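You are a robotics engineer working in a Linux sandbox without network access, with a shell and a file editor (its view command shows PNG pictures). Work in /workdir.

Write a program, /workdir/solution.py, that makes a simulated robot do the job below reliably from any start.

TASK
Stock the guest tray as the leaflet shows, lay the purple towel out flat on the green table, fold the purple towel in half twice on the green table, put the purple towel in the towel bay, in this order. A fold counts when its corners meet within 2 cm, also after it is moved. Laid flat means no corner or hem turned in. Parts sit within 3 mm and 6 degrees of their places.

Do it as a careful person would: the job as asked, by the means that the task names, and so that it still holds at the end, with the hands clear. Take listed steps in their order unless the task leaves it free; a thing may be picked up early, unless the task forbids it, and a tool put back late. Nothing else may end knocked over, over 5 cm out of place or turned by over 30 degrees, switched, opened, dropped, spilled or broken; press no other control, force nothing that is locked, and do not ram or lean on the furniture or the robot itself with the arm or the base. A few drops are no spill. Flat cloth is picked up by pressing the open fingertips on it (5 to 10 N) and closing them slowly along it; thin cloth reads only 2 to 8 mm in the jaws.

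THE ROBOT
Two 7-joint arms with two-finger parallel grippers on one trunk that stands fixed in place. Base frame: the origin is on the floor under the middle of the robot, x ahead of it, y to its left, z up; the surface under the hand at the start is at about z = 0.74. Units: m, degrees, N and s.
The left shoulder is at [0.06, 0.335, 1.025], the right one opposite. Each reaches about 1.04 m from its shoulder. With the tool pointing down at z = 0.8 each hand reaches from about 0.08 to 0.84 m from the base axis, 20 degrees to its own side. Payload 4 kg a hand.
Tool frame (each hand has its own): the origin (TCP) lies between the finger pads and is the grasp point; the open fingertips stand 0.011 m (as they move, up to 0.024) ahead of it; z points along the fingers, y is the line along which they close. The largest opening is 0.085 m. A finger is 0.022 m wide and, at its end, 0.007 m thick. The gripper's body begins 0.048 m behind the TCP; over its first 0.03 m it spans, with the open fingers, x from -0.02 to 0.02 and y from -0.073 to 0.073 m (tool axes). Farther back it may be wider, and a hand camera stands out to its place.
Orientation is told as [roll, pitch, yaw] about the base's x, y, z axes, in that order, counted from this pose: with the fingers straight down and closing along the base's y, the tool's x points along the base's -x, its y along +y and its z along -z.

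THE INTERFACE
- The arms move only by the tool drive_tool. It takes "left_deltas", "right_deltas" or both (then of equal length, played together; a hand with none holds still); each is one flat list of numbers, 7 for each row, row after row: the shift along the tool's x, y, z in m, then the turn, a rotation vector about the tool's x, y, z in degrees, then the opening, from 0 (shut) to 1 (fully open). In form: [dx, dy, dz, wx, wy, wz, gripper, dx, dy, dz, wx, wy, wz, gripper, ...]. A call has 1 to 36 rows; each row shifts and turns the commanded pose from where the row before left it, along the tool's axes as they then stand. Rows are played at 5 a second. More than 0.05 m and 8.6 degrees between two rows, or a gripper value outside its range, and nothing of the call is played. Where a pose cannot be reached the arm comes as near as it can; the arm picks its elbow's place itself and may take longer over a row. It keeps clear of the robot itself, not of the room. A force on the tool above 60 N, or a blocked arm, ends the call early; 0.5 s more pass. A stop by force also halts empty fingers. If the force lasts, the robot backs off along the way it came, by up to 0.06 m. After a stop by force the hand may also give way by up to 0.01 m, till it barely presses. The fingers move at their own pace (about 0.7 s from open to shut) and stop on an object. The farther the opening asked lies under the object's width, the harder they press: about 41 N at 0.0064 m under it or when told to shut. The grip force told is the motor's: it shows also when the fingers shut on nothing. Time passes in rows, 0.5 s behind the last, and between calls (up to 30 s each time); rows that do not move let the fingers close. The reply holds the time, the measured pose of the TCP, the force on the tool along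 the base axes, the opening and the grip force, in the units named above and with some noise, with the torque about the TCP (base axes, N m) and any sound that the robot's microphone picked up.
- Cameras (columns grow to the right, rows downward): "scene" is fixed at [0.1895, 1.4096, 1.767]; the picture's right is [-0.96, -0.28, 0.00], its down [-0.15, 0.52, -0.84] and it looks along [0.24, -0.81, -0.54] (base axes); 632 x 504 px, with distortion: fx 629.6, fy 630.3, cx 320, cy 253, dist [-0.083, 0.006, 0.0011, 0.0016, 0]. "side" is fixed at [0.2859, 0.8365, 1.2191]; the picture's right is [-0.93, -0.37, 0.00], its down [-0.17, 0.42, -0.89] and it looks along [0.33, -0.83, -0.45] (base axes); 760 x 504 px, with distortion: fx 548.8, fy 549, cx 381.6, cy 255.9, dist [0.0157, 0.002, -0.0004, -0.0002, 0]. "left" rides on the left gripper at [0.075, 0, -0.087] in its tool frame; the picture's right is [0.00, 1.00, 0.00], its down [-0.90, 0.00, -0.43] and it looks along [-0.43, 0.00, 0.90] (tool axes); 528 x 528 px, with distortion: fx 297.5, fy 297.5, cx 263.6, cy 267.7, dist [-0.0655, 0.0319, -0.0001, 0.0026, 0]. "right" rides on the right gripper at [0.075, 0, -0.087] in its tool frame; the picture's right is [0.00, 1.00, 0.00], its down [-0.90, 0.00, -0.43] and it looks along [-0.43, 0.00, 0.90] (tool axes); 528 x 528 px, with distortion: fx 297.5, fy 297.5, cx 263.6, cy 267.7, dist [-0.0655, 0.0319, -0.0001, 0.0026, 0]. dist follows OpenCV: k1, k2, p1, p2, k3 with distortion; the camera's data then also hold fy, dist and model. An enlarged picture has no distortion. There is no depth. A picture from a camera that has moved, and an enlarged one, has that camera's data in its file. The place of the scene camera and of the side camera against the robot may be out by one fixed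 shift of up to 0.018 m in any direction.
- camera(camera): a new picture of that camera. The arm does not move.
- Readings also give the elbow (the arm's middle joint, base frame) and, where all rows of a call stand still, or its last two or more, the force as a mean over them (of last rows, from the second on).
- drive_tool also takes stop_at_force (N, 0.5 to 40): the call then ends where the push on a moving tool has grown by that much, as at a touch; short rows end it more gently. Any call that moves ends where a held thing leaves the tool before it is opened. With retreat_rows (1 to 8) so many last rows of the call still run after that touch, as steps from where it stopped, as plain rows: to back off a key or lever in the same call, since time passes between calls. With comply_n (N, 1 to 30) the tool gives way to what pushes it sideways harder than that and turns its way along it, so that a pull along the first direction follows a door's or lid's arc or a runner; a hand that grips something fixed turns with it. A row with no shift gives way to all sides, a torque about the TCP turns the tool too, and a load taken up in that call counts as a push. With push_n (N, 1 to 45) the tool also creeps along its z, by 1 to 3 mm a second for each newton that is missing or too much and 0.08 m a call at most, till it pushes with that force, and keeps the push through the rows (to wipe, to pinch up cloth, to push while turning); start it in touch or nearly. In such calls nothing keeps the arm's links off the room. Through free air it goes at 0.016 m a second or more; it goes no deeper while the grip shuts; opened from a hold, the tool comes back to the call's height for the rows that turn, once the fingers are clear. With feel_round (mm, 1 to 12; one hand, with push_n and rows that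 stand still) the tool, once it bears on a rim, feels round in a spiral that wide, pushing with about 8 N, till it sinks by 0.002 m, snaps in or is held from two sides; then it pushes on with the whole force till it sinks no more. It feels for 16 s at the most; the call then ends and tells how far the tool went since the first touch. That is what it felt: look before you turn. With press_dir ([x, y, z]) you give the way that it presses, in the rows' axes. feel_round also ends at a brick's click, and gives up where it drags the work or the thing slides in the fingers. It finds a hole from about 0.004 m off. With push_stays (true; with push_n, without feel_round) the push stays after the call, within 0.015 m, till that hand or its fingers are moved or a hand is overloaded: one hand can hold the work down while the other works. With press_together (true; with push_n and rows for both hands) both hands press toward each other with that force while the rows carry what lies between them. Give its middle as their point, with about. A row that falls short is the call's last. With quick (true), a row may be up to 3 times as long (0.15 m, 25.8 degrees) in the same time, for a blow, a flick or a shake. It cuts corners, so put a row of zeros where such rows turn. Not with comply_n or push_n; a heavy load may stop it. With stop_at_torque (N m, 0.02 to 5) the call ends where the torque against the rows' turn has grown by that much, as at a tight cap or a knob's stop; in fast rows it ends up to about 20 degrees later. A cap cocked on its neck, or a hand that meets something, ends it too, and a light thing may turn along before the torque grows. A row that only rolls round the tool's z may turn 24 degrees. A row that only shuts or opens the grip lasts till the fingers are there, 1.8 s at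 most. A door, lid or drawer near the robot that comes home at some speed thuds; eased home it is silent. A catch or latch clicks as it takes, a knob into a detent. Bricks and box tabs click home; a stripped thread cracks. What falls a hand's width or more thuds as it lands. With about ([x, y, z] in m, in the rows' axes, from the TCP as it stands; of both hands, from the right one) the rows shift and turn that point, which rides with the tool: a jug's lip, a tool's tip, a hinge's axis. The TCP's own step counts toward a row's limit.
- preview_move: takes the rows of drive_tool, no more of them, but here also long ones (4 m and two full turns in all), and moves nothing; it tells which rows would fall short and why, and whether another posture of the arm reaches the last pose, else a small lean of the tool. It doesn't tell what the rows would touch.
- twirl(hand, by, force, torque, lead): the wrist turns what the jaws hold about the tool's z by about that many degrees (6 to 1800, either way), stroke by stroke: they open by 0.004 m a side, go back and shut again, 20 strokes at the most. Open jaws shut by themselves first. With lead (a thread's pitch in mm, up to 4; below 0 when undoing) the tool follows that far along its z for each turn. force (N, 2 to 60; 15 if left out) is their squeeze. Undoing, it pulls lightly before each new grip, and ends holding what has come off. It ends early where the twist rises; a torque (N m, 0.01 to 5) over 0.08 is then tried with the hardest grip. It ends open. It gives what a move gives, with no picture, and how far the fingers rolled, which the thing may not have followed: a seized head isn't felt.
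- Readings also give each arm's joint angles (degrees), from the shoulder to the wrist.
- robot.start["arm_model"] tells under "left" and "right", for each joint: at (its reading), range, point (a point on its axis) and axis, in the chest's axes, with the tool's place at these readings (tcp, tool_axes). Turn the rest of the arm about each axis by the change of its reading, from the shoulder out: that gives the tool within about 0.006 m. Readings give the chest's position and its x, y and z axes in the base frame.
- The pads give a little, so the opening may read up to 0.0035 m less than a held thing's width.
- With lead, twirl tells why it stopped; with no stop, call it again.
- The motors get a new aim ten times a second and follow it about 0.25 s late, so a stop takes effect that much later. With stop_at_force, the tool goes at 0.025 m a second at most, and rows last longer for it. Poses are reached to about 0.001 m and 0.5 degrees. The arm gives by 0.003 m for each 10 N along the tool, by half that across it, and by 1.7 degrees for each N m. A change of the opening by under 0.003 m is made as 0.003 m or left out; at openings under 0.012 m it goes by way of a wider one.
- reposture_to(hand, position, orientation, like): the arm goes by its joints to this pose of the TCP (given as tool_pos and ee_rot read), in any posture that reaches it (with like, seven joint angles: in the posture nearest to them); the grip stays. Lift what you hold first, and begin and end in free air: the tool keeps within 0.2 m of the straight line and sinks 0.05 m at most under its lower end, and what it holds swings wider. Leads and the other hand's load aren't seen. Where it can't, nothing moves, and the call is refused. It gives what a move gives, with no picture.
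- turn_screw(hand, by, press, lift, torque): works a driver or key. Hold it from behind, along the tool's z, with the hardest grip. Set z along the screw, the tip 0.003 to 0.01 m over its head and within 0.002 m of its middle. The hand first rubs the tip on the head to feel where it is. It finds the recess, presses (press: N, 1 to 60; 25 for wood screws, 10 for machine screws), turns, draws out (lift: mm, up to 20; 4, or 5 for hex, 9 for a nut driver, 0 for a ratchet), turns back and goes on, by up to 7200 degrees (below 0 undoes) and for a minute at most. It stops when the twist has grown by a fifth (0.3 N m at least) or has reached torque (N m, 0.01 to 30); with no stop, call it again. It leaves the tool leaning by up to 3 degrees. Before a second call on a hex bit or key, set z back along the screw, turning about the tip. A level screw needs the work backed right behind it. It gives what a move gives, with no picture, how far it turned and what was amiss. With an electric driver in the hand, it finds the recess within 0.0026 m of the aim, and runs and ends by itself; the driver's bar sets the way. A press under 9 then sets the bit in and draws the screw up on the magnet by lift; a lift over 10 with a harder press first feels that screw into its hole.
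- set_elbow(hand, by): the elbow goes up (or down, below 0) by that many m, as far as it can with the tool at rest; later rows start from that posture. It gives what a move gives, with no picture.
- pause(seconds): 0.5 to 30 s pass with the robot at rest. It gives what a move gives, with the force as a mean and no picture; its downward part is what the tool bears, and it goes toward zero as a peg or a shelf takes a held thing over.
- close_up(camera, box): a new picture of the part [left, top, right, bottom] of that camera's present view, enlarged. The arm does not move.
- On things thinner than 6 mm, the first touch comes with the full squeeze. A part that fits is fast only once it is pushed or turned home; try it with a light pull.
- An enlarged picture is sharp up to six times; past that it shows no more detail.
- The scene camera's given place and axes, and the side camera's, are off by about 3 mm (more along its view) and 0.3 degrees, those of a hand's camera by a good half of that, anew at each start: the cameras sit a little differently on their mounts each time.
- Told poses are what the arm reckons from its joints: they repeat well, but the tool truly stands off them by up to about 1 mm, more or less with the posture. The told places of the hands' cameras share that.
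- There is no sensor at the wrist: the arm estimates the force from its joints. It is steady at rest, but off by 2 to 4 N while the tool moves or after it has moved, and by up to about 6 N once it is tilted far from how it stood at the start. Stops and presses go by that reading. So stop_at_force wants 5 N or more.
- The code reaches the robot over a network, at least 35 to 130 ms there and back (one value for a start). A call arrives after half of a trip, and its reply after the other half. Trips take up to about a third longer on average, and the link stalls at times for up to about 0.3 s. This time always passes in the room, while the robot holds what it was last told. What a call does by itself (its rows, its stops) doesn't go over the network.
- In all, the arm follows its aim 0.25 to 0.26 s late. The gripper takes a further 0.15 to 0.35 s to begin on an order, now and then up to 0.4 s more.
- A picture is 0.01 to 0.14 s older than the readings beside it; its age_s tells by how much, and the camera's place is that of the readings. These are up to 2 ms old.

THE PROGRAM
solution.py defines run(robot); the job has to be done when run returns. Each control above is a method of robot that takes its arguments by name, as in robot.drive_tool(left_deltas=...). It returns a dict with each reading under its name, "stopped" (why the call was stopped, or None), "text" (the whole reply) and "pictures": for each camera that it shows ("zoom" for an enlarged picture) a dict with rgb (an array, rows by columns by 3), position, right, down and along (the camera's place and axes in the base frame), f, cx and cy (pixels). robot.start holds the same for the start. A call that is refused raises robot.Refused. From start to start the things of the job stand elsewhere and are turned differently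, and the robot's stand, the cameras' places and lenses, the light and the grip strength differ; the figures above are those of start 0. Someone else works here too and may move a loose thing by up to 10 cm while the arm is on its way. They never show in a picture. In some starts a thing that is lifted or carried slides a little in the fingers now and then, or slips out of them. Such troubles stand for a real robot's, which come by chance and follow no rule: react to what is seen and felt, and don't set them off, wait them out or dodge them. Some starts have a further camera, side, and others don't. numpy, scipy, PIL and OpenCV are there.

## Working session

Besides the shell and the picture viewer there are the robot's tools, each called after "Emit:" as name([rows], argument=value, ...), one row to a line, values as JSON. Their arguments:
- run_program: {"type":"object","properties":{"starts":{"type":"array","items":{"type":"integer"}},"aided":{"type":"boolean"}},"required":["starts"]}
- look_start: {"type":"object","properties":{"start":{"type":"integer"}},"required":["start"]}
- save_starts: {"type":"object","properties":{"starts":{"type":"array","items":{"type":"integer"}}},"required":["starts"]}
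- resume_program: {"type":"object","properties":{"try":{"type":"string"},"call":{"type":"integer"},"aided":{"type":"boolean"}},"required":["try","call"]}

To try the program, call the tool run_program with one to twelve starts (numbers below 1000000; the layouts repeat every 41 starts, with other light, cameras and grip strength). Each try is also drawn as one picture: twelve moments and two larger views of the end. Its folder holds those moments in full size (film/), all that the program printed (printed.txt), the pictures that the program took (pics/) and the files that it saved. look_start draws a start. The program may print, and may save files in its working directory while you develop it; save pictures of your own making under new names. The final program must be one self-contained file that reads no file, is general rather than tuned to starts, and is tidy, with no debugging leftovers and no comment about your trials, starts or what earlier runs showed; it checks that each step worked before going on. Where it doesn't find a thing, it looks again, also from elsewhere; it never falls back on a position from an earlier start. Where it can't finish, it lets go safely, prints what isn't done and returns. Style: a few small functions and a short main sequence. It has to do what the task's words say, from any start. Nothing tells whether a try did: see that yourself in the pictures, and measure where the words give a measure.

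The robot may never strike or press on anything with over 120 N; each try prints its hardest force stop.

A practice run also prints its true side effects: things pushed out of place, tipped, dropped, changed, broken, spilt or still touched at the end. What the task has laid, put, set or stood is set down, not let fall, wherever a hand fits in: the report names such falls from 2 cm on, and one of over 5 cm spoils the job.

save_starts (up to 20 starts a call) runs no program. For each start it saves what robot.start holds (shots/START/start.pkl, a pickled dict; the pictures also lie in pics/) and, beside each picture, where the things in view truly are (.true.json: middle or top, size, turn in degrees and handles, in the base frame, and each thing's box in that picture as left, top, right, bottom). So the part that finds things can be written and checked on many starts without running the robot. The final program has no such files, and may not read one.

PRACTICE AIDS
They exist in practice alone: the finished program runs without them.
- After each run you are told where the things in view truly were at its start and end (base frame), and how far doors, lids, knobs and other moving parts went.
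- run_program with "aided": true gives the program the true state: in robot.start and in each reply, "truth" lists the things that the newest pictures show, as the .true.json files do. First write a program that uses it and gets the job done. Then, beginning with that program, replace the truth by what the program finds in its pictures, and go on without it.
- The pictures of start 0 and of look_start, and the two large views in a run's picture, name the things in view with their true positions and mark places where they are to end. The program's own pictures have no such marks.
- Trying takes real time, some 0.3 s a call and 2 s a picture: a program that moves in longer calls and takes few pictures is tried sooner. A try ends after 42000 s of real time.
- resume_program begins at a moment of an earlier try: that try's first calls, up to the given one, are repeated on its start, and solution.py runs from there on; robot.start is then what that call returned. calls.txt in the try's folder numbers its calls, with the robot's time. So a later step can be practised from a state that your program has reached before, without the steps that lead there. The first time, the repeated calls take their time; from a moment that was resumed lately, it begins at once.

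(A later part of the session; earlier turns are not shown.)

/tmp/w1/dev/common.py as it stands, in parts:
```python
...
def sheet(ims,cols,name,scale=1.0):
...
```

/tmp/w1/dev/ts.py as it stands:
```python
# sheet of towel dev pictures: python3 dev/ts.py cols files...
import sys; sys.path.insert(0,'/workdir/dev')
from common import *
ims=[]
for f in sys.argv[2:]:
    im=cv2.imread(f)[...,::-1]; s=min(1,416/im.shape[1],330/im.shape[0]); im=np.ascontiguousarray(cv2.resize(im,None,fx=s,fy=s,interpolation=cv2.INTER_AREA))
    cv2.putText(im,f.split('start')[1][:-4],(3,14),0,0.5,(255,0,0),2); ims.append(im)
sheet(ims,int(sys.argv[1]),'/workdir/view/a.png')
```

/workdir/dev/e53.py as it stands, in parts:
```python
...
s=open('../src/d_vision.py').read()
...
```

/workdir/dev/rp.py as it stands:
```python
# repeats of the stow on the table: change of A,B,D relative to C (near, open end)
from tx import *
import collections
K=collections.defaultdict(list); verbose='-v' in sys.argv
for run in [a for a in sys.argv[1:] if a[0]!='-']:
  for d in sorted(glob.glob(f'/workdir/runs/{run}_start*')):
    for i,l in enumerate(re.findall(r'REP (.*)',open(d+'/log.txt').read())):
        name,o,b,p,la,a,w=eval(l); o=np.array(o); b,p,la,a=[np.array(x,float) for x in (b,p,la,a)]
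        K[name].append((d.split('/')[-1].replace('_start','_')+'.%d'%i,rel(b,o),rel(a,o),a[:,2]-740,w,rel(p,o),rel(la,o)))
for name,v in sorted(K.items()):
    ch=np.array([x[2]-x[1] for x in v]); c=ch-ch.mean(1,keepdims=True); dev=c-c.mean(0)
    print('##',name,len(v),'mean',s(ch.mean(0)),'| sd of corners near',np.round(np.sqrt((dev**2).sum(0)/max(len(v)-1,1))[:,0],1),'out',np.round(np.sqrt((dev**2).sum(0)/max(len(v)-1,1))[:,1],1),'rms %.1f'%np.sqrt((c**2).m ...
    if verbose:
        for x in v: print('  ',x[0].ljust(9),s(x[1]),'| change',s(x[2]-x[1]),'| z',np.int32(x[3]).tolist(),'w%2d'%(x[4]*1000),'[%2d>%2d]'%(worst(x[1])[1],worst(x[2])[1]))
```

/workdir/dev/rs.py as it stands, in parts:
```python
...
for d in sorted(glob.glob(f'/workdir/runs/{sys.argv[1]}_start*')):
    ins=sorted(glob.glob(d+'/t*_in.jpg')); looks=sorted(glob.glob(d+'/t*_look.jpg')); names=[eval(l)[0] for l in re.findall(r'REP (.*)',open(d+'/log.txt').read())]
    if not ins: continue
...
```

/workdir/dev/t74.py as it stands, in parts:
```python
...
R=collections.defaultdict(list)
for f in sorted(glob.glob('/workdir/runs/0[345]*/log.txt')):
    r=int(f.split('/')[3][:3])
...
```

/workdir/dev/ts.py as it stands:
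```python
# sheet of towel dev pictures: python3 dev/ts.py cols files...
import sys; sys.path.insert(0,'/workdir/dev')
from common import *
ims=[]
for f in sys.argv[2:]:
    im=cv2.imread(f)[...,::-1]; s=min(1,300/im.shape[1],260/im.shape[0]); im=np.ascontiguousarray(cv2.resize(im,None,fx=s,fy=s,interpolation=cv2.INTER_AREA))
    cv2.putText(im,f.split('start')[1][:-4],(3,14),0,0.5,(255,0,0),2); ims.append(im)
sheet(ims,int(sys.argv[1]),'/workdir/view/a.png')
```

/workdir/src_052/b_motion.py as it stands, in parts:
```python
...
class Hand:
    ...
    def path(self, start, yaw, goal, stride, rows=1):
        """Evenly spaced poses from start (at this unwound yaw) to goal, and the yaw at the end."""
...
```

View /workdir/view/a.png

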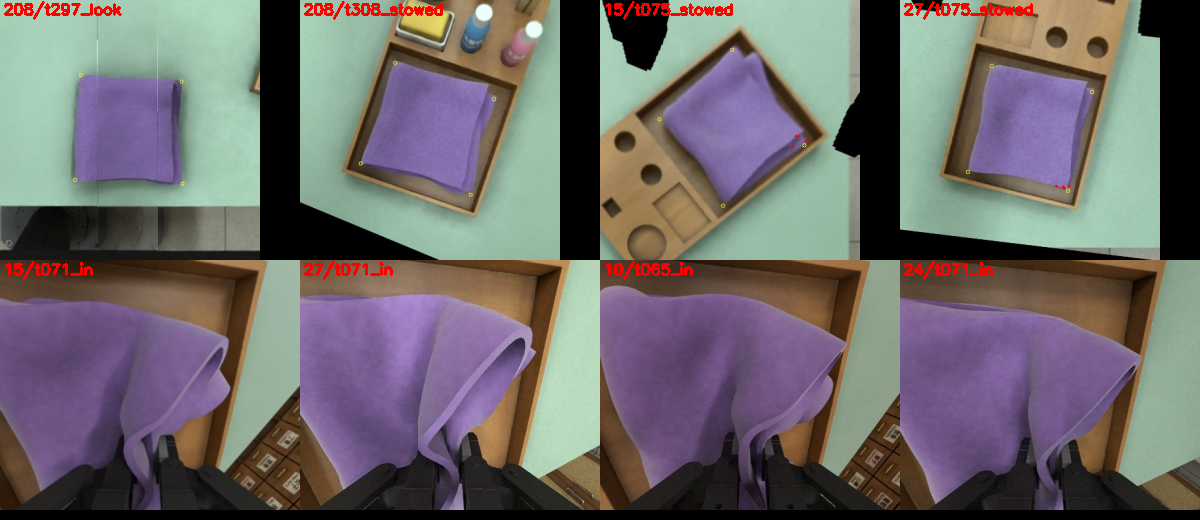

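```bash
cd /workdir; for r in 045 046 047 048 049 050; do f=$(ls -d runs/${r}_start* | head -1); echo "== $r"; grep -h "^VAR = \|per, keys" $f/solution.py | cut -c1-1100; done; python3 dev/rp.py 048 049 050 -v | cut -c1-120; python3 dev/tx.py 045 046 047 | cut -c1-230
```

```text
== 045
VAR = {'inset': 0.079, 'more': 0.004, 'back': 0.002, 'height': 0.02, 'tilt': 0, 'offset': 0.01}  #dev
    per, keys = {0: {'inset': 0.028, 'offset': 0.035}, 2: {'inset': 0.028, 'height': 0.04}, 4: {'inset': 0.028, 'tilt': -25, 'height': 0.025}, 5: {'inset': 0.028, 'offset': 0.035}, 8: {'inset': 0.05, 'offset': 0.035}, 32: {'inset': 0.05, 'height': 0.04}, 38: {'inset': 0.05, 'tilt': -25, 'height': 0.025}}, {0: [0.5123, 0.1822, 1.0425, 0.5071, -0.1949, 1.0171], 2: [0.4442, 0.1213, 1.0415, 0.462, -0.3779, 1.0227], 4: [0.4335, 0.1542, 1.0772, 0.4155, -0.1972, 1.0822], 5: [0.5126, 0.1796, 1.0013, 0.4896, -0.2351, 1.0392], 8: [0.5008, 0.2107, 1.0235, 0.4122, -0.204, 1.0812], 32: [0.5052, 0.1996, 0.9934, 0.5122, -0.1824, 1.0407], 38: [0.4905, 0.2332, 1.0515, 0.5015, -0.2109, 0.9939]}  #dev
== 046
VAR = {'inset': 0.06, 'more': 0.007, 'back': 0.001, 'height': 0.02, 'tilt': 0, 'offset': 0.01, 'bite': 0.078, 'shut': 0, 'open': 0.06, 'lead': 0.002, 'skews': (0.018, -0.003)}  #dev
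    per, keys = {1: {'inset': 0.056, 'shut': 0.02}, 6: {'inset': 0.056, 'shut': 0.02, 'height': 0.012, 'open': 0.082}, 9: {'inset': 0.056, 'shut': 0.027}, 12: {'inset': 0.064, 'shut': 0.027, 'height': 0.012, 'open': 0.082}, 14: {'inset': 0.064, 'height': 0.012, 'open': 0.082}, 19: {'inset': 0.064, 'shut': 0.02, 'bite': 0.066}, 21: {'inset': 0.064, 'shut': 0.023, 'open': 0.082}}, {1: [0.4437, 0.1199, 1.0924, 0.456, -0.2959, 1.0781], 6: [0.5181, 0.1628, 1.0416, 0.4652, -0.2811, 1.0831], 9: [0.5335, 0.1061, 1.0012, 0.4755, -0.3624, 1.0694], 12: [0.517, 0.1677, 1.0434, 0.4409, -0.3181, 1.0739], 14: [0.3784, 0.6779, 1.0171, 0.5064, -0.1982, 1.0503], 19: [0.4455, 0.1136, 1.0463, 0.4951, -0.2243, 1.0393], 21: [0.4298, 0.1623, 1.093, 0.431, -0.1604, 1.0526]}  #dev
== 047
VAR = {'inset': 0.06, 'more': 0.008, 'back': 0.0035, 'height': 0.02, 'tilt': 0, 'offset': 0.01, 'bite': 0.078, 'shut': 0, 'open': 0.06, 'lead': 0.002, 'skews': (0.015, -0.002)}  #dev
    per, keys = {1: {'tilt': -25, 'height': 0.025}, 6: {'tilt': -25, 'height': 0.025, 'open': 0.082}, 9: {'height': 0.012, 'open': 0.082}, 12: {'tilt': -25, 'height': 0.018, 'open': 0.07}, 14: {'bite': 0.06}, 19: {'bite': 0.06, 'tilt': -25, 'height': 0.025}, 21: {'bite': 0.066, 'height': 0.012, 'open': 0.07}}, {1: [0.4437, 0.1199, 1.0924, 0.456, -0.2959, 1.0781], 6: [0.5181, 0.1628, 1.0416, 0.4652, -0.2811, 1.0831], 9: [0.5335, 0.1061, 1.0012, 0.4755, -0.3624, 1.0694], 12: [0.517, 0.1677, 1.0434, 0.4409, -0.3181, 1.0739], 14: [0.3784, 0.6779, 1.0171, 0.5064, -0.1982, 1.0503], 19: [0.4455, 0.1136, 1.0463, 0.4951, -0.2243, 1.0393], 21: [0.4298, 0.1623, 1.093, 0.431, -0.1604, 1.0526]}  #dev
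== 048
VAR = {'inset': 0.06, 'more': 0.005, 'back': 0.0035, 'height': 0.02, 'tilt': 0, 'offset': 0.01, 'bite': 0.078, 'shut': 0, 'open': 0.06, 'lead': 0.002, 'skews': (0.016, -0.001), 'kinds': {'base': {}, 'tilt': {'tilt': -25, 'height': 0.025}, 'near': {'offset': 0.042, 'bite': 0.06}, 'diag': {'side': 'D', 'bite': 0.07}, 'far': {'offset': -0.03}, 'wig': {'wiggle': [(0.01, 0, 0), (0, 0.009, 0), (-0.008, 0, 0), (0, -0.007, 0), (0.006, 0, 0), (0, 0.005, 0), (-0.004, 0, 0), (0, -0.003, 0), (0, 0, 0)]}, 'hem': {'side': 'N'}, 'small': {'bite': 0.05, 'open': 0.05}}}  #dev
    per, keys = {1: {'plan': ['base', 'tilt', 'near', 'diag', 'far', 'wig']}, 6: {'plan': ['diag', 'far', 'wig', 'hem', 'small', 'base']}, 9: {'plan': ['hem', 'small', 'base', 'tilt', 'near', 'diag']}, 12: {'plan': ['tilt', 'near', 'diag', 'far', 'wig', 'hem']}, 14: {'plan': ['far', 'wig', 'hem', 'small', 'base', 'tilt']}, 19: {'plan': ['small', 'base', 'tilt', 'near', 'diag', 'far']}, 21: {'plan': ['near', 'diag', 'far', 'wig', 'hem', 'small']}}, {1: [0.4437, 0.1199, 1.0924, 0.456, -0.2959, 1.0781], 6: [0.5181, 0.1628, 1.0416, 0.4652, -0.2811, 1.0831], 9: [0.5335, 0.1061, 1.0012, 0.4755, -0.3624, 1.0694], 12: [0.517, 0.1677, 1.0434, 0.4409, -0.3181, 1.0739], 14: [0.3784, 0.6779, 1.0171, 0.5064, -0.1982, 1.0503], 19: [0.4455, 0.1136, 1.0463, 0.4951, -0.2243, 1.0393], 21: [0.4298, 0.1623, 1.093, 0.431, -0.1604, 1.0526]}  #dev
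== 049
VAR = {'inset': 0.06, 'more': 0.005, 'back': 0.002, 'height': 0.02, 'tilt': 0, 'offset': 0.01, 'bite': 0.06, 'shut': 0, 'open': 0.06, 'lead': 0.002, 'skews': (0.016, -0.001), 'kinds': {'N42': {'side': 'N', 'offset': 0.042}, 'N30': {'side': 'N', 'offset': 0.03}, 'R28': {'offset': 0.028}, 'R42s': {'offset': 0.042, 'sweep': (0.03, 0.03, 0), 'over': (0, 0.03, 0), 'up': (0, 0.015, 0)}, 'R50t': {'offset': 0.055, 'turn': 25}, 'N50t': {'side': 'N', 'offset': 0.055, 'turn': 25}}}  #dev
    per, keys = {0: {'plan': ['N42', 'N30', 'R28', 'R42s']}, 4: {'plan': ['N30', 'N42', 'R42s', 'R28']}, 5: {'plan': ['R28', 'N42', 'N50t', 'R50t']}, 8: {'plan': ['N42', 'R50t', 'N30', 'R28']}, 32: {'plan': ['N50t', 'R42s', 'N42', 'N30']}, 38: {'plan': ['R50t', 'N30', 'N42', 'R42s']}, 2: {'plan': ['N42', 'R28', 'N50t', 'N30']}}, {0: [0.5123, 0.1822, 1.0425, 0.5071, -0.1949, 1.0171], 4: [0.4335, 0.1542, 1.0772, 0.4155, -0.1972, 1.0822], 5: [0.5126, 0.1796, 1.0013, 0.4896, -0.2351, 1.0392], 8: [0.5008, 0.2107, 1.0235, 0.4122, -0.204, 1.0812], 32: [0.5052, 0.1996, 0.9934, 0.5122, -0.1824, 1.0407], 38: [0.4905, 0.2332, 1.0515, 0.5015, -0.2109, 0.9939], 2: [0.4442, 0.1213, 1.0415, 0.462, -0.3779, 1.0227]}  #dev
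== 050
VAR = {'inset': 0.06, 'more': 0.005, 'back': 0.002, 'height': 0.02, 'tilt': 0, 'offset': 0.015, 'bite': 0.07, 'shut': 0, 'open': 0.06, 'lead': 0.002, 'skews': (0.016, -0.001), 'kinds': {'t45s': {'tilt': -45, 'height': 0.025, 'slide': (0.03, (0.06, 0.025))}, 't45o': {'tilt': -45, 'height': 0.025}, 't30': {'tilt': -30, 'height': 0.025}, 't45n': {'tilt': -45, 'height': 0.025, 'offset': 0.035, 'bite': 0.06, 'slide': (0.03, (0.05, 0.02))}, 't30s': {'tilt': -30, 'height': 0.02, 'slide': (0.035, (0.06, 0.025))}}}  #dev
    per, keys = {0: {'plan': ['t45s', 't45o', 't30', 't30s', 't45s'], 'inset': 0.06, 'more': 0.006}, 4: {'plan': ['t45o', 't30', 't45s', 't30s', 't45o'], 'inset': 0.068, 'more': 0.008}, 5: {'plan': ['t30', 't45s', 't45o', 't30s', 't45n'], 'inset': 0.06, 'more': 0.006}, 8: {'plan': ['t45n', 't45s', 't30', 't45o', 't30s'], 'inset': 0.068, 'more': 0.008}, 14: {'plan': ['t30s', 't45o', 't45s', 't30', 't45n'], 'inset': 0.06, 'more': 0.006}, 21: {'plan': ['t45s', 't30s', 't45o', 't30', 't45n'], 'inset': 0.068, 'more': 0.008}, 2: {'plan': ['t45o', 't45s', 't30s', 't30', 't45n'], 'inset': 0.06, 'more': 0.006}}, {0: [0.5123, 0.1822, 1.0425, 0.5071, -0.1949, 1.0171], 4: [0.4335, 0.1542, 1.0772, 0.4155, -0.1972, 1.0822], 5: [0.5126, 0.1796, 1.0013, 0.4896, -0.2351, 1.0392], 8: [0.5008, 0.2107, 1.0235, 0.4122, -0.204, 1.0812], 14: [0.3784, 0.6779, 1.0171, 0.5064, -0.1982, 1.0503], 21: [0.4298, 0.1623, 1.093, 0.431, -0.1604, 1.0526], 2: [0.4442, 0.1213, 1.0415, 0.462, -0.3779, 1.0227]}  #dev
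## N30 3 mean  -4,  6  -3,  4  -3,  4 | sd of corners near [3.7 2.3 6.  1.5] out [0.8 3.8 3.1 1.6] rms 3.2
   049_0.1    -2, 12  -4,  7   2,  3 | change  -1,  6  -3,  5  -3,  2 | z [14, 26, 3, 8] w12 [11>17]
   049_32.3   -2,  6 -10,  5  -3, -7 | change   3,  2   5, -3   4,  2 | z [21, 40, 3, 20] w13 [14>12]
   049_4.0     8, -1   5,  0   5, -5 | change -15,  9 -12, 11  -9,  6 | z [11, 24, 3, 9] w12 [ 8>13]
## N42 4 mean  -5, -1  -4,  0  -9,  1 | sd of corners near [ 1.5  5.9  5.8 10.3] out [2.8 4.  4.7 4.5] rms 5.3
   049_0.0     5, 10  -1,  4   4,  1 | change  -5,  2  -2,  4  -1,  2 | z [12, 26, 3, 8] w12 [11>12]
   049_2.0     3,  3  -7,  4   1, -2 | change -13, -6  -4, -6 -32,  6 | z [9, 26, 3, 12] w60 [10>31]
   049_32.2    3, -1   1, -5   2,-11 | change  -5,  7 -11, 10  -5,  4 | z [21, 37, 3, 20] w13 [11>14]
   049_8.0     3, 10   1,  2   5,  1 | change   2, -6   3, -7   2, -8 | z [12, 25, 3, 7] w11 [10>11]
## N50t 1 mean   9,  1  11,  3   9,  0 | sd of corners near [0. 0. 0. 0.] out [0. 0. 0. 0.] rms 3.1
   049_32.0   -2,  7  -6,  2  -2, -5 | change   9,  1  11,  3   9,  0 | z [24, 41, 3, 15] w10 [12>13]
## R28 2 mean   7,-10   9,-12   6, -4 | sd of corners near [4.1 2.3 7.9 1.5] out [1.5 2.2 7.2 3.5] rms 5.2
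   049_0.2    -5, 17  -8, 11  -2,  6 | change  16,-16  17,-18  12,-11 | z [22, 35, 3, 14] w11 [17>12]
   049_5.0     7,  5  -3,  4   6,  4 | change  -1, -4   2, -5  -1,  4 | z [14, 23, 3, 8] w12 [10>10]
## R42s 1 mean  -3, -9  -3, -9  -3, -6 | sd of corners near [0. 0. 0. 0.] out [0. 0. 0. 0.] rms 2.9
   049_32.1    6,  9   5,  5   8, -4 | change  -3, -9  -3, -9  -3, -6 | z [19, 40, 3, 16] w11 [13>11]
## R50t 2 mean   1, -1   1,  1   1,  3 | sd of corners near [2.3 0.7 1.8 0.2] out [1.2 4.6 4.  1.7] rms 2.1
   049_38.0    1,  2  -4,  0   5, -7 | change  -2, -5   0, -5   0,  1 | z [13, 27, 3, 7] w11 [11> 9]
   049_8.1     5,  4   4, -5   7, -7 | change   4,  2   2,  7   3,  4 | z [10, 24, 3, 5] w 9 [11>10]
## base 5 mean  -1, 13  -1, 13   1, 18 | sd of corners near [7.7 3.5 7.7 7.1] out [4.9 7.  6.4 6. ] rms 7.5
   048_1.0     2,  2  -7, -1   2, -5 | change  -6, 20   0, 25  -5, 19 | z [3, 21, 3, 3] w15 [ 9>25]
   048_14.4    5, 16  12,  9 -27,  1 | change  -2, -4   4, -7  19, 19 | z [12, 17, 7, 7] w13 [39>31]
   048_19.1   20, -7  17,-10  15, -5 | change -17, 21 -17, 22 -17, 22 | z [8, 18, 3, 3] w11 [21>17]
   048_6.5   -35, 91 -31, 96 -39, 90 | change   3, 21   6, 17   3, 19 | z [8, 16, 17, 3] w14 [100>117]
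   048_9.2    21,  8  41,  1  30,  2 | change  18,  9   1,  7   4, 10 | z [7, 13, 3, 3] w16 [41>42]
## diag 5 mean  -4, 10  -1, 12  -7, 10 | sd of corners near [3.1 2.4 8.9 4.3] out [ 6.9  7.4 20.2  6. ] rms 9.0
   048_1.3     2, -5  -3,-10   3, -2 | change   4, -1   9,  3   3, -1 | z [14, 25, 3, 7] w51 [10> 9]
   048_12.2    4,  6   3,  1   2,  6 | change  -1,  2   1,  3  -4,  1 | z [13, 23, 3, 7] w11 [ 7> 8]
   048_21.1    3,  5   5, -2  -2,  3 | change   4, -2   7,  1  -2,  1 | z [8, 12, 3, 7] w11 [ 8>16]
   048_6.0    -6,  1  -2, -4   0, -4 | change -25, 58 -19, 61 -30, 57 | z [6, 17, 3, 3] w57 [ 7>66]
   048_9.5    32, 10  33,  1  25,  8 | change  -4, -9  -2, -8  -4, -8 | z [6, 8, 3, 3] w12 [33>32]
## far 4 mean   6, -4  15, -6  -1, -1 | sd of corners near [ 8.7  4.6 11.7  5.8] out [ 6.9 10.9  9.7  8.4] rms 8.9
   048_12.3    4,  8   4,  4  -1,  7 | change  35,-20  35,-22  17, -4 | z [3, 9, 3, 5] w16 [ 8>43]
   048_14.0   -5,  3 -12,  3  -7, -1 | change   3,  0  11, -6   0,  5 | z [15, 21, 3, 10] w14 [12> 9]
   048_21.2    7,  3  12,  0  -4,  4 | change  -8,-14   3,-18  -4, -5 | z [8, 23, 3, 9] w13 [16>28]
   048_6.1   -38, 54 -28, 54 -36, 48 | change  -6, 17  11, 23 -18, -2 | z [3, 28, 11, 3] w14 [66>84]
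## hem 5 mean   9, -6  12, -7  12, -6 | sd of corners near [3.1 8.8 8.5 4. ] out [1.6 2.9 5.  1.5] rms 6.1
   048_12.5   27, 16  35, 11   9, 27 | change  -4, -9 -13,-13   5, -8 | z [21, 27, 15, 18] w16 [36>24]
   048_14.2    0,  9   2,  2  -6, 15 | change  21,-15  28,-16  21,-14 | z [3, 7, 3, 3] w15 [16>33]
   048_21.4   15, -9  18,-16 -11,  5 | change  20, -6  17, -5  23, -7 | z [3, 10, 3, 7] w14 [35>40]
   048_6.3   -17, 82 -16, 80 -23, 84 | change   2,  2   5,  3   3,  1 | z [8, 16, 3, 3] w33 [87>87]
   048_9.0     0, 12  -5,  4   0, -1 | change   7, -4  21, -5   9, -2 | z [7, 18, 3, 6] w13 [12>16]
## near 5 mean  -2, -1   0, -3  -2,  0 | sd of corners near [1.3 1.1 1.8 1.5] out [1.4 1.3 1.1 1.1] rms 1.6
   048_1.2     3, -2  -1, -5   2, -1 | change   0, -3   0, -5   1,  0 | z [14, 24, 3, 9] w12 [ 5>10]
   048_12.1    8,  8   5,  3   6,  7 | change  -4, -2  -2, -2  -4, -1 | z [12, 27, 3, 6] w12 [11> 7]
   048_19.3    0,  9   1,  4  -9, 20 | change  -5,  3  -1, -2  -6,  2 | z [11, 21, 3, 3] w10 [21>26]
   048_21.0    4,  6   2,  1  -3,  3 | change  -1, -1   3, -3   1,  0 | z [13, 23, 3, 8] w12 [ 7> 8]
   048_9.4    30, 13  33,  2  26, 10 | change   2, -3   1, -2   0, -3 | z [6, 14, 3, 3] w14 [32>33]
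## small 5 mean   0,  6   2,  8  -5,  5 | sd of corners near [ 3.5  5.6 14.3 11.4] out [5.1 5.4 5.5 5.1] rms 7.6
   048_14.3   21, -7  29,-16  15,  0 | change -14, 22 -16, 24 -42,  5 | z [20, 24, 9, 5] w 9 [33>39]
   048_19.0    6, -2  -1, -4   3, -5 | change  15, -5  19, -6  12,  1 | z [6, 20, 3, 3] w 8 [ 7>21]
   048_21.5   33,-19  33,-25  12, -2 | change   0,  3   0,  6  -2,  8 | z [3, 12, 3, 6] w 9 [40>37]
   048_6.4   -18, 84 -14, 83 -23, 84 | change -17,  8 -16, 13 -16,  6 | z [8, 15, 17, 3] w 9 [87>100]
   048_9.1     7,  8  16, -1   9, -2 | change  14,  1  25,  4  21,  6 | z [3, 14, 3, 3] w13 [16>40]
## t30 7 mean  -1,  2   0, -2  -2,  4 | sd of corners near [1.6 1.3 1.4 0.9] out [7.2 4.5 7.4 4.6] rms 4.5
   050_0.2    -6,  8  -8,  4 -22, 27 | change  -1, -8  -3, -8  -5, -7 | z [10, 18, 3, 5] w12 [34>33]
   050_14.3   -7, 13  -6, 10 -16, 15 | change  -3, -2  -2, -3  -2,  1 | z [13, 20, 3, 7] w14 [21>24]
   050_2.3    -8,  9  -4,  5  -6, 11 | change  -1, -6   0, -8  -1, -3 | z [14, 21, 3, 8] w14 [12>11]
   050_21.3  -22, -4 -10, 10 -30, -8 | change  -2, 34   2,  4  -2, 29 | z [3, 7, 3, 3] w12 [31>38]
   050_4.1     6,  3   5,  2   2,  6 | change   4, -4   4, -4   0,  2 | z [13, 19, 3, 9] w12 [ 6>12]
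   050_5.0     4, 13   1, -1   4,  0 | change  -3,  0   0, -1  -2,  7 | z [11, 22, 3, 7] w13 [14>15]
   050_8.2     5,  4   6, -5   4,  9 | change   1,  1   0,  2  -1,  0 | z [13, 21, 3, 8] w14 [14>12]
## t30s 7 mean   0, -7   3, -6  -1, -2 | sd of corners near [1.6 4.1 1.8 3.4] out [2.3 8.2 5.3 5.4] rms 4.7
   050_0.3    -7,  0 -11, -4 -27, 20 | change  -3, -9   0, -9  -2, -3 | z [10, 19, 3, 5] w13 [33>34]
   050_14.0   -2, 11  -5,  6  -6,  2 | change  -4,  0  -1,  0  -4,  6 | z [12, 22, 3, 7] w13 [11>13]
   050_2.2    -8, 14  -2,  6  -7, 14 | change  -1, -6  -2, -1   0, -4 | z [13, 21, 3, 6] w14 [16>12]
   050_21.1  -32, 10 -24,  7 -35, -5 | change   1, -5   4,  8   3, -7 | z [3, 20, 3, 9] w13 [35>33]
   050_4.3     5,  9   8,  4  -4, 15 | change   5, -4   4, -4   1, -4 | z [12, 19, 3, 8] w13 [15>17]
   050_5.3   -16, 26 -25,-143  -9, 40 | change  -1,-22  12,-33  -8, -4 | z [41, 3, 11, 3] w14 [183>212]
   050_8.4     5,  7   3,  0   2, 12 | change   2, -1   2,  0   0, -1 | z [13, 20, 3, 8] w13 [12>11]
## t45n 4 mean  -7,  1  -2,  0 -12,  3 | sd of corners near [0.7 4.  5.3 9.3] out [1.2 3.  4.  4.7] rms 5.3
   050_14.4  -10, 10  -8,  7 -18, 16 | change  -4, -2  -3, -4  -4, -5 | z [13, 20, 3, 4] w13 [24>24]
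   050_2.4    -8,  4  -4, -2  -6,  9 | change  -4, -1  -3,  1  -2,  0 | z [30, 36, 3, 21] w13 [11>13]
   050_21.4  -27, 28  -8, 14 -34, 19 | change -14,  5  -5,  8 -33, 14 | z [3, 4, 3, 3] w10 [38>74]
   050_8.0     4,  6   1,  1   5,  2 | change  -5,  1   1, -5  -7,  6 | z [13, 22, 3, 7] w13 [ 7>12]
## t45o 8 mean   0, -2   4,-10  -1,  2 | sd of corners near [3.2 6.7 3.5 1.8] out [ 7.4 17.1  7.6  4.3] rms 8.2
   050_0.1    -5, 13  -7,  8 -19, 25 | change  -1, -5  -1, -4  -3,  2 | z [6, 17, 3, 3] w12 [31>34]
   050_14.1   -5, 12  -5,  7  -9,  9 | change   2, -3   1, -3  -4,  3 | z [13, 21, 3, 9] w15 [13>17]
   050_2.0     6,  1   3, -1   4, -3 | change  -4,  7   0,  5  -5, 15 | z [13, 20, 3, 8] w13 [ 6>12]
   050_21.2  -31,  9 -18, 17 -32, -9 | change   9,-15   8, -7   3, -3 | z [9, 23, 3, 8] w14 [33>31]
   050_4.0     8,  3   2,  4   4,  0 | change  -2,  0   3, -2  -2,  6 | z [13, 20, 3, 8] w14 [ 8> 6]
   050_4.4    11,  4  12, -1  -1, 11 | change  -1, -3  -2, -3  -1, -1 | z [11, 19, 3, 8] w12 [17>18]
   050_5.2   -14, 30 -66,-71  -8, 46 | change   1, -2  27,-69   3, -5 | z [59, 3, 21, 24] w18 [130>183]
   050_8.3     6,  5   6, -3   3, 10 | change  -1,  2  -2,  3   0,  2 | z [13, 20, 3, 7] w13 [12>12]
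## t45s 8 mean  -7, -5 -13,-20  -9,  2 | sd of corners near [4.  9.8 8.8 5.1] out [ 5.5 20.4 13.3  8.4] rms 12.0
   050_0.0    10,  7   1,  8   4,  2 | change -15,  6  -8,  0 -22, 24 | z [6, 17, 3, 3] w14 [12>31]
   050_0.4   -11, -8 -12,-12 -27, 20 | change  -1,-22 -12,-35   1,  0 | z [148, 144, 148, 149] w13 [34>66]
   050_14.2   -4,  9  -4,  4 -12, 12 | change  -4,  4  -2,  5  -5,  2 | z [12, 21, 3, 8] w14 [17>21]
   050_2.1     2,  8   3,  4  -1, 12 | change -10,  6  -5,  2  -6,  2 | z [11, 21, 3, 5] w14 [12>16]
   050_21.0    1,  9  -1,  8  -1,  2 | change -27,-27 -44,-56 -33,-18 | z [17, 87, 3, 20] w16 [ 9>66]
   050_4.2    10,  0   9, -1   1,  8 | change  -5,  9  -2,  6  -6,  6 | z [8, 25, 3, 5] w13 [12>15]
   050_5.1     1, 13   1, -2   2,  7 | change  -2,-13 -32,-78  -7, -3 | z [155, 129, 135, 150] w14 [15>87]
   050_8.1     0,  7   1, -4   0,  8 | change   5, -3   5,  0   3,  1 | z [14, 21, 3, 8] w13 [12>14]
## tilt 5 mean  -2, -5   0, -8  -3,  1 | sd of corners near [2.3 3.  5.9 1.9] out [3.2 4.3 8.  1.8] rms 4.7
   048_1.1    -5, 22  -8, 24  -4, 14 | change   8,-24   7,-29   6,-15 | z [14, 22, 3, 9] w17 [25> 5]
   048_12.0    5,  4  -4,  5   2,  0 | change   3,  4   9, -2   4,  7 | z [12, 21, 3, 7] w13 [ 9>11]
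   048_14.5    3, 12  16,  1  -8, 21 | change  -9,  0  -7,  0 -10,  7 | z [11, 15, 10, 9] w15 [31>38]
   048_19.2    2, 14  -1, 12  -4, 17 | change  -2, -5   2, -8  -5,  3 | z [11, 23, 3, 3] w14 [17>21]
   048_9.3    40, 14  43,  4  35,  9 | change -11,  1 -10,  0 -10,  3 | z [7, 13, 3, 3] w15 [42>32]
## wig 4 mean   6, 11  -1,  9   3, 19 | sd of corners near [8.8 8.1 6.4 8.8] out [4.2 7.6 7.9 9.7] rms 8.5
   048_12.4   40,-11  40,-17  15,  3 | change -13, 28  -6, 29  -7, 24 | z [3, 19, 10, 3] w14 [43>36]
   048_14.1   -2,  3  -1, -3  -7,  5 | change   2,  6   3,  5   0, 10 | z [14, 20, 3, 10] w13 [ 9>16]
   048_21.3   -1,-11  15,-18  -8, -1 | change  16,  2   3,  2  -3,  6 | z [3, 9, 3, 8] w14 [28>35]
   048_6.2   -46, 71 -18, 76 -55, 46 | change  20,  9  -6,  2  23, 35 | z [7, 17, 10, 3] w14 [84>87]
045_0   d1 T0 r1  AB,DC   3, 10   3,  4 | aim   0,  2 | ABD   8,  7  -2, -2   5,  5 zB 30 [13 13] | bay  11, -7   6,-20   8, -5 zB 53 [21 21] {inset=.028, offset=.035}
045_2   d2 T0 l1  AB,DC   0,  6   5, -4 | aim   0, -2 | ABD   4,  4  -3,-11   6, -4 zB 30 [16 16] | bay  -3,  1  -5,-20  -6, -1 zB 26 [20 20] {inset=.028, height=.04}
045_32  d2 T0 r1  AB,DC  -1,  8   1, -4 | aim  -1, -2 | ABD   3,  3  -2, -8   3, -3 zB 22 [12 12] | bay -11, 18  -8,  4  -8, 16 zB 20 [17 20] {inset=.05, height=.04}
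045_38  d2 T0 r1  AB,DC   1, 10   3, -4 | aim  -4,  0 | ABD   6, -1  -5, -6   7, -4 zB 23 [12 12] | bay   2,  2  -2, -3   1,  9 zB 23 [ 9 12] {inset=.05, tilt=-25, height=.025}
045_4   d1 T0 l1  AB,DC   3,  8   4,  1 | aim  -1,  5 | ABD   9, 10  -3,  0   6,  1 zB 29 [15 15] | bay  15,-16   5,-24   7,-19 zB 29 [24 24] {inset=.028, tilt=-25, height=.025}
045_5   d1 T0 l1  AB,DC   5, 13  -3,  4 | aim  -4,  5 | ABD   5, -3 -10, -7   0,  4 zB 31 [15 15] | bay  -1, -1 -14, -6  -4, 11 zB 32 [15 19] {inset=.028, offset=.035}
045_8   d1 T0 l1  AB,DC   8, 12   3,  4 | aim  -8,  9 | ABD   7,  4  -5,  2   5,  4 zB 23 [12 12] | bay   4, 17  -4, 12   3, 18 zB 19 [18 18] {inset=.05, offset=.035}
046_1   d2 T0 l1  AB,DC  -1, 14  -2, -6 | aim  -2,  7 | ABD   1,  7  -5,  4  -1, -6 zB 24 [13 13] | bay  -3, 14  -6, 15  -3,  0 zB 23 [15 15] {inset=.056, shut=.02}
046_12  d2 T0 r1  AB,DC  -4, 10   4, -5 | aim   5,  3 | ABD   6,  6   6, -2   7, -5 zB 22 [11 11] | bay  -2, 27   3, 21  -2, 26 zB 29 [26 27] {inset=.064, shut=.027, height=.012, open=.082}
046_14  d1 T0 l1  AB,DC   1, 20  -9, -3 | aim  -4, 18 | ABD   1,  6   0,  3  -7, -2 zB 20 [12 12] | bay   0, 16   5, 10  -3,  2 zB 18 [14 16] {inset=.064, height=.012, open=.082}
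046_19  d2 T0 l1  AB,DC  -1, 19  -2, -9 | aim   6,  6 | ABD  14,  0  13, -1   1, -9 zB 25 [15 15] | bay   9, 11  16,  4   1,  0 zB 21 [16 16] {inset=.064, shut=.02, bite=.066}
046_21  d2 T0 l1  AB,DC  -3, 12   2, -6 | aim   3,  1 | ABD   9, -6   5, -7   5, -6 zB 25 [ 8 10] | bay  -2, 16  -2, 23   1, 10 zB 23 [23 23] {inset=.064, shut=.023, open=.082}
046_6   d2 T0 l1  AB,DC   0,  8   1, -4 | aim   0,  2 | ABD   4,  9   3, -7   5, -4 zB 23 [16 16] | bay   5,  0   9,-10  12,-13 zB 25 [17 17] {inset=.056, shut=.02, height=.012, open=.082}
046_9   d2 T0 l1  AB,DC   3, 14   5,-11 | aim   0,  1 | ABD  13, -7   5,-14   7,-11 zB 26 [14 14] | bay  22, -5  24,-19  17, -4 zB 43 [30 30] {inset=.056, shut=.027}
047_1   d2 T0 l1  AB,DC   0, 10  -5, -7 | aim  -2,  6 | ABD   3,  4  -5,  1  -2, -7 zB 25 [12 12] | bay  -3,  4  -6,  1  -6,-12 zB 20 [16 16] {tilt=-25, height=.025}
047_12  d2 T0 r1  AB,DC  -3,  8   5, -5 | aim  -2,  5 | ABD   7,  9   2, -5   8, -4 zB 23 [14 14] | bay   1, 13  -2,  6   6, -8 zB 20 [21 21] {tilt=-25, height=.018, open=.07}
047_14  d1 T0 l1  AB,DC  -3, 11  -6, -2 | aim  -6, 16 | ABD  -3, 18  -5, 13  -2, -1 zB 20 [19 19] | bay  -4, 21  -5, 17  -4, 11 zB 19 [18 21] {bite=.06}
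047_19  d4 T0 r1  AB,DC  13, 19   4,-10 | aim -10, 26 | ABD   4, 20  -5, 19   5, -9 zB 19 [28 29] | bay  -3, 18  -8, 16   0,-17 zB 15 [35 35] {bite=.06, tilt=-25, height=.025}
047_21  d1 T0 l1  AB,DC -18,  6   0, -2 | aim -15, 20 | ABD -25, 19 -16, 10   0, -1 zB 23 [31 31] | bay -22, 10 -14,  6   9, -1 zB 21 [33 33] {bite=.066, height=.012, open=.07}
047_6   d2 T0 l1  AB,DC  -1,  7   0, -6 | aim  -2,  3 | ABD   1,  5  -3, -3   2, -5 zB 20 [10 10] | bay  -7, 11  -5,  4  -3,  9 zB 21 [ 9 13] {tilt=-25, height=.025, open=.082}
047_9   d2 T0 r1  AB,DC  13, 19  -5,-11 | aim  -5,  5 | ABD   7,  4  -5,  3  -1,-12 zB 24 [17 17] | bay   5,  7  -7,  7  -1, -1 zB 21 [12 12] {height=.012, open=.082}
```

```bash
cd /workdir; cat > dev/ba.py <<'EOF'
# before/in/after pictures of stow trials: ba.py RUN_START.i ...
import sys,re,glob,os
fs=[]
for a in sys.argv[1:]:
    r,i=a.split('.'); d='/workdir/runs/'+r.replace('_','_start'); i=int(i)
    n=[int(x) for x in re.findall(r'\[(\d+) [^\]]*\] REP',open(d+'/log.txt').read())][i]
    looks=sorted(glob.glob(d+'/t*_look.jpg')); num=lambda f:int(os.path.basename(f)[1:4])
    fs+=[[f for f in looks if num(f)<n][-1],[f for f in looks if num(f)>n][0]]
os.system('python3 /workdir/dev/ts.py 6 '+' '.join(fs))
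EOF
python3 dev/ba.py 048_1.2 048_12.1 048_21.0 049_38.0 049_8.1 049_5.0 050_2.4 050_8.0 050_14.4 048_12.2 048_21.1 049_32.1 049_0.0 049_8.0 049_4.0
```

```text
(no output)
```

View /workdir/view/a.png

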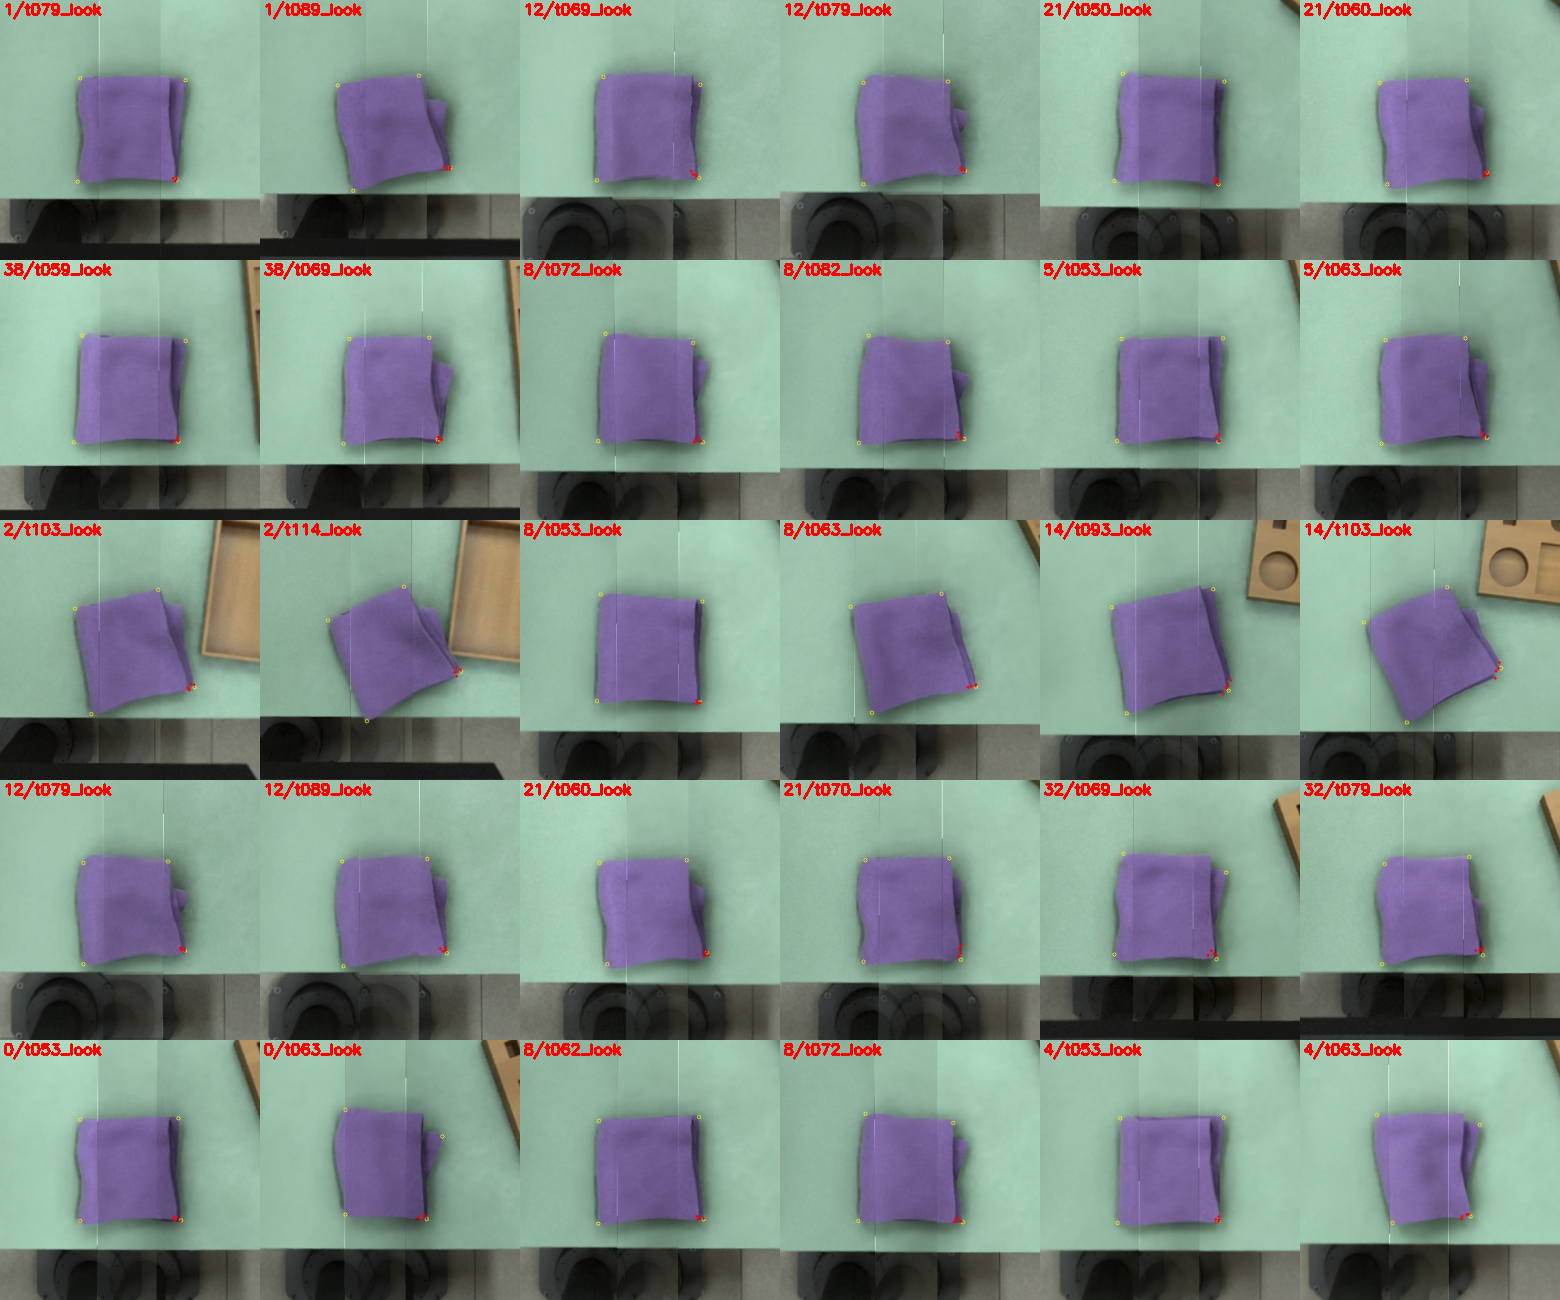

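```bash
cd /workdir; cat > dev/fb.py <<'EOF'
# table packet and bay packet for every start of runs, large
import sys,glob; sys.path.insert(0,'/workdir/dev')
from common import *
ims=[]
for run in sys.argv[1:]:
  for d in sorted(glob.glob(f'/workdir/runs/{run}_start*')):
    l=sorted(glob.glob(d+'/t*_look.jpg')); s=sorted(glob.glob(d+'/t*_stowed.jpg'))
    for f in l[-1:]+s[-1:]:
        im=cv2.imread(f)[...,::-1]; k=(95 if 'look' in f else 80); im=im[k:400-k,k:400-k]
        im=np.ascontiguousarray(cv2.resize(im,(260,260),interpolation=cv2.INTER_CUBIC)); im=np.uint8(np.clip((im-40.)*1.5,0,255))
        cv2.putText(im,f.split('/')[-2].replace('start',''),(3,14),0,0.5,(255,0,0),2); ims.append(im)
sheet(ims,6,'/workdir/view/a.png')
EOF
python3 dev/fb.py 051 052
```

```text
(no output)
```

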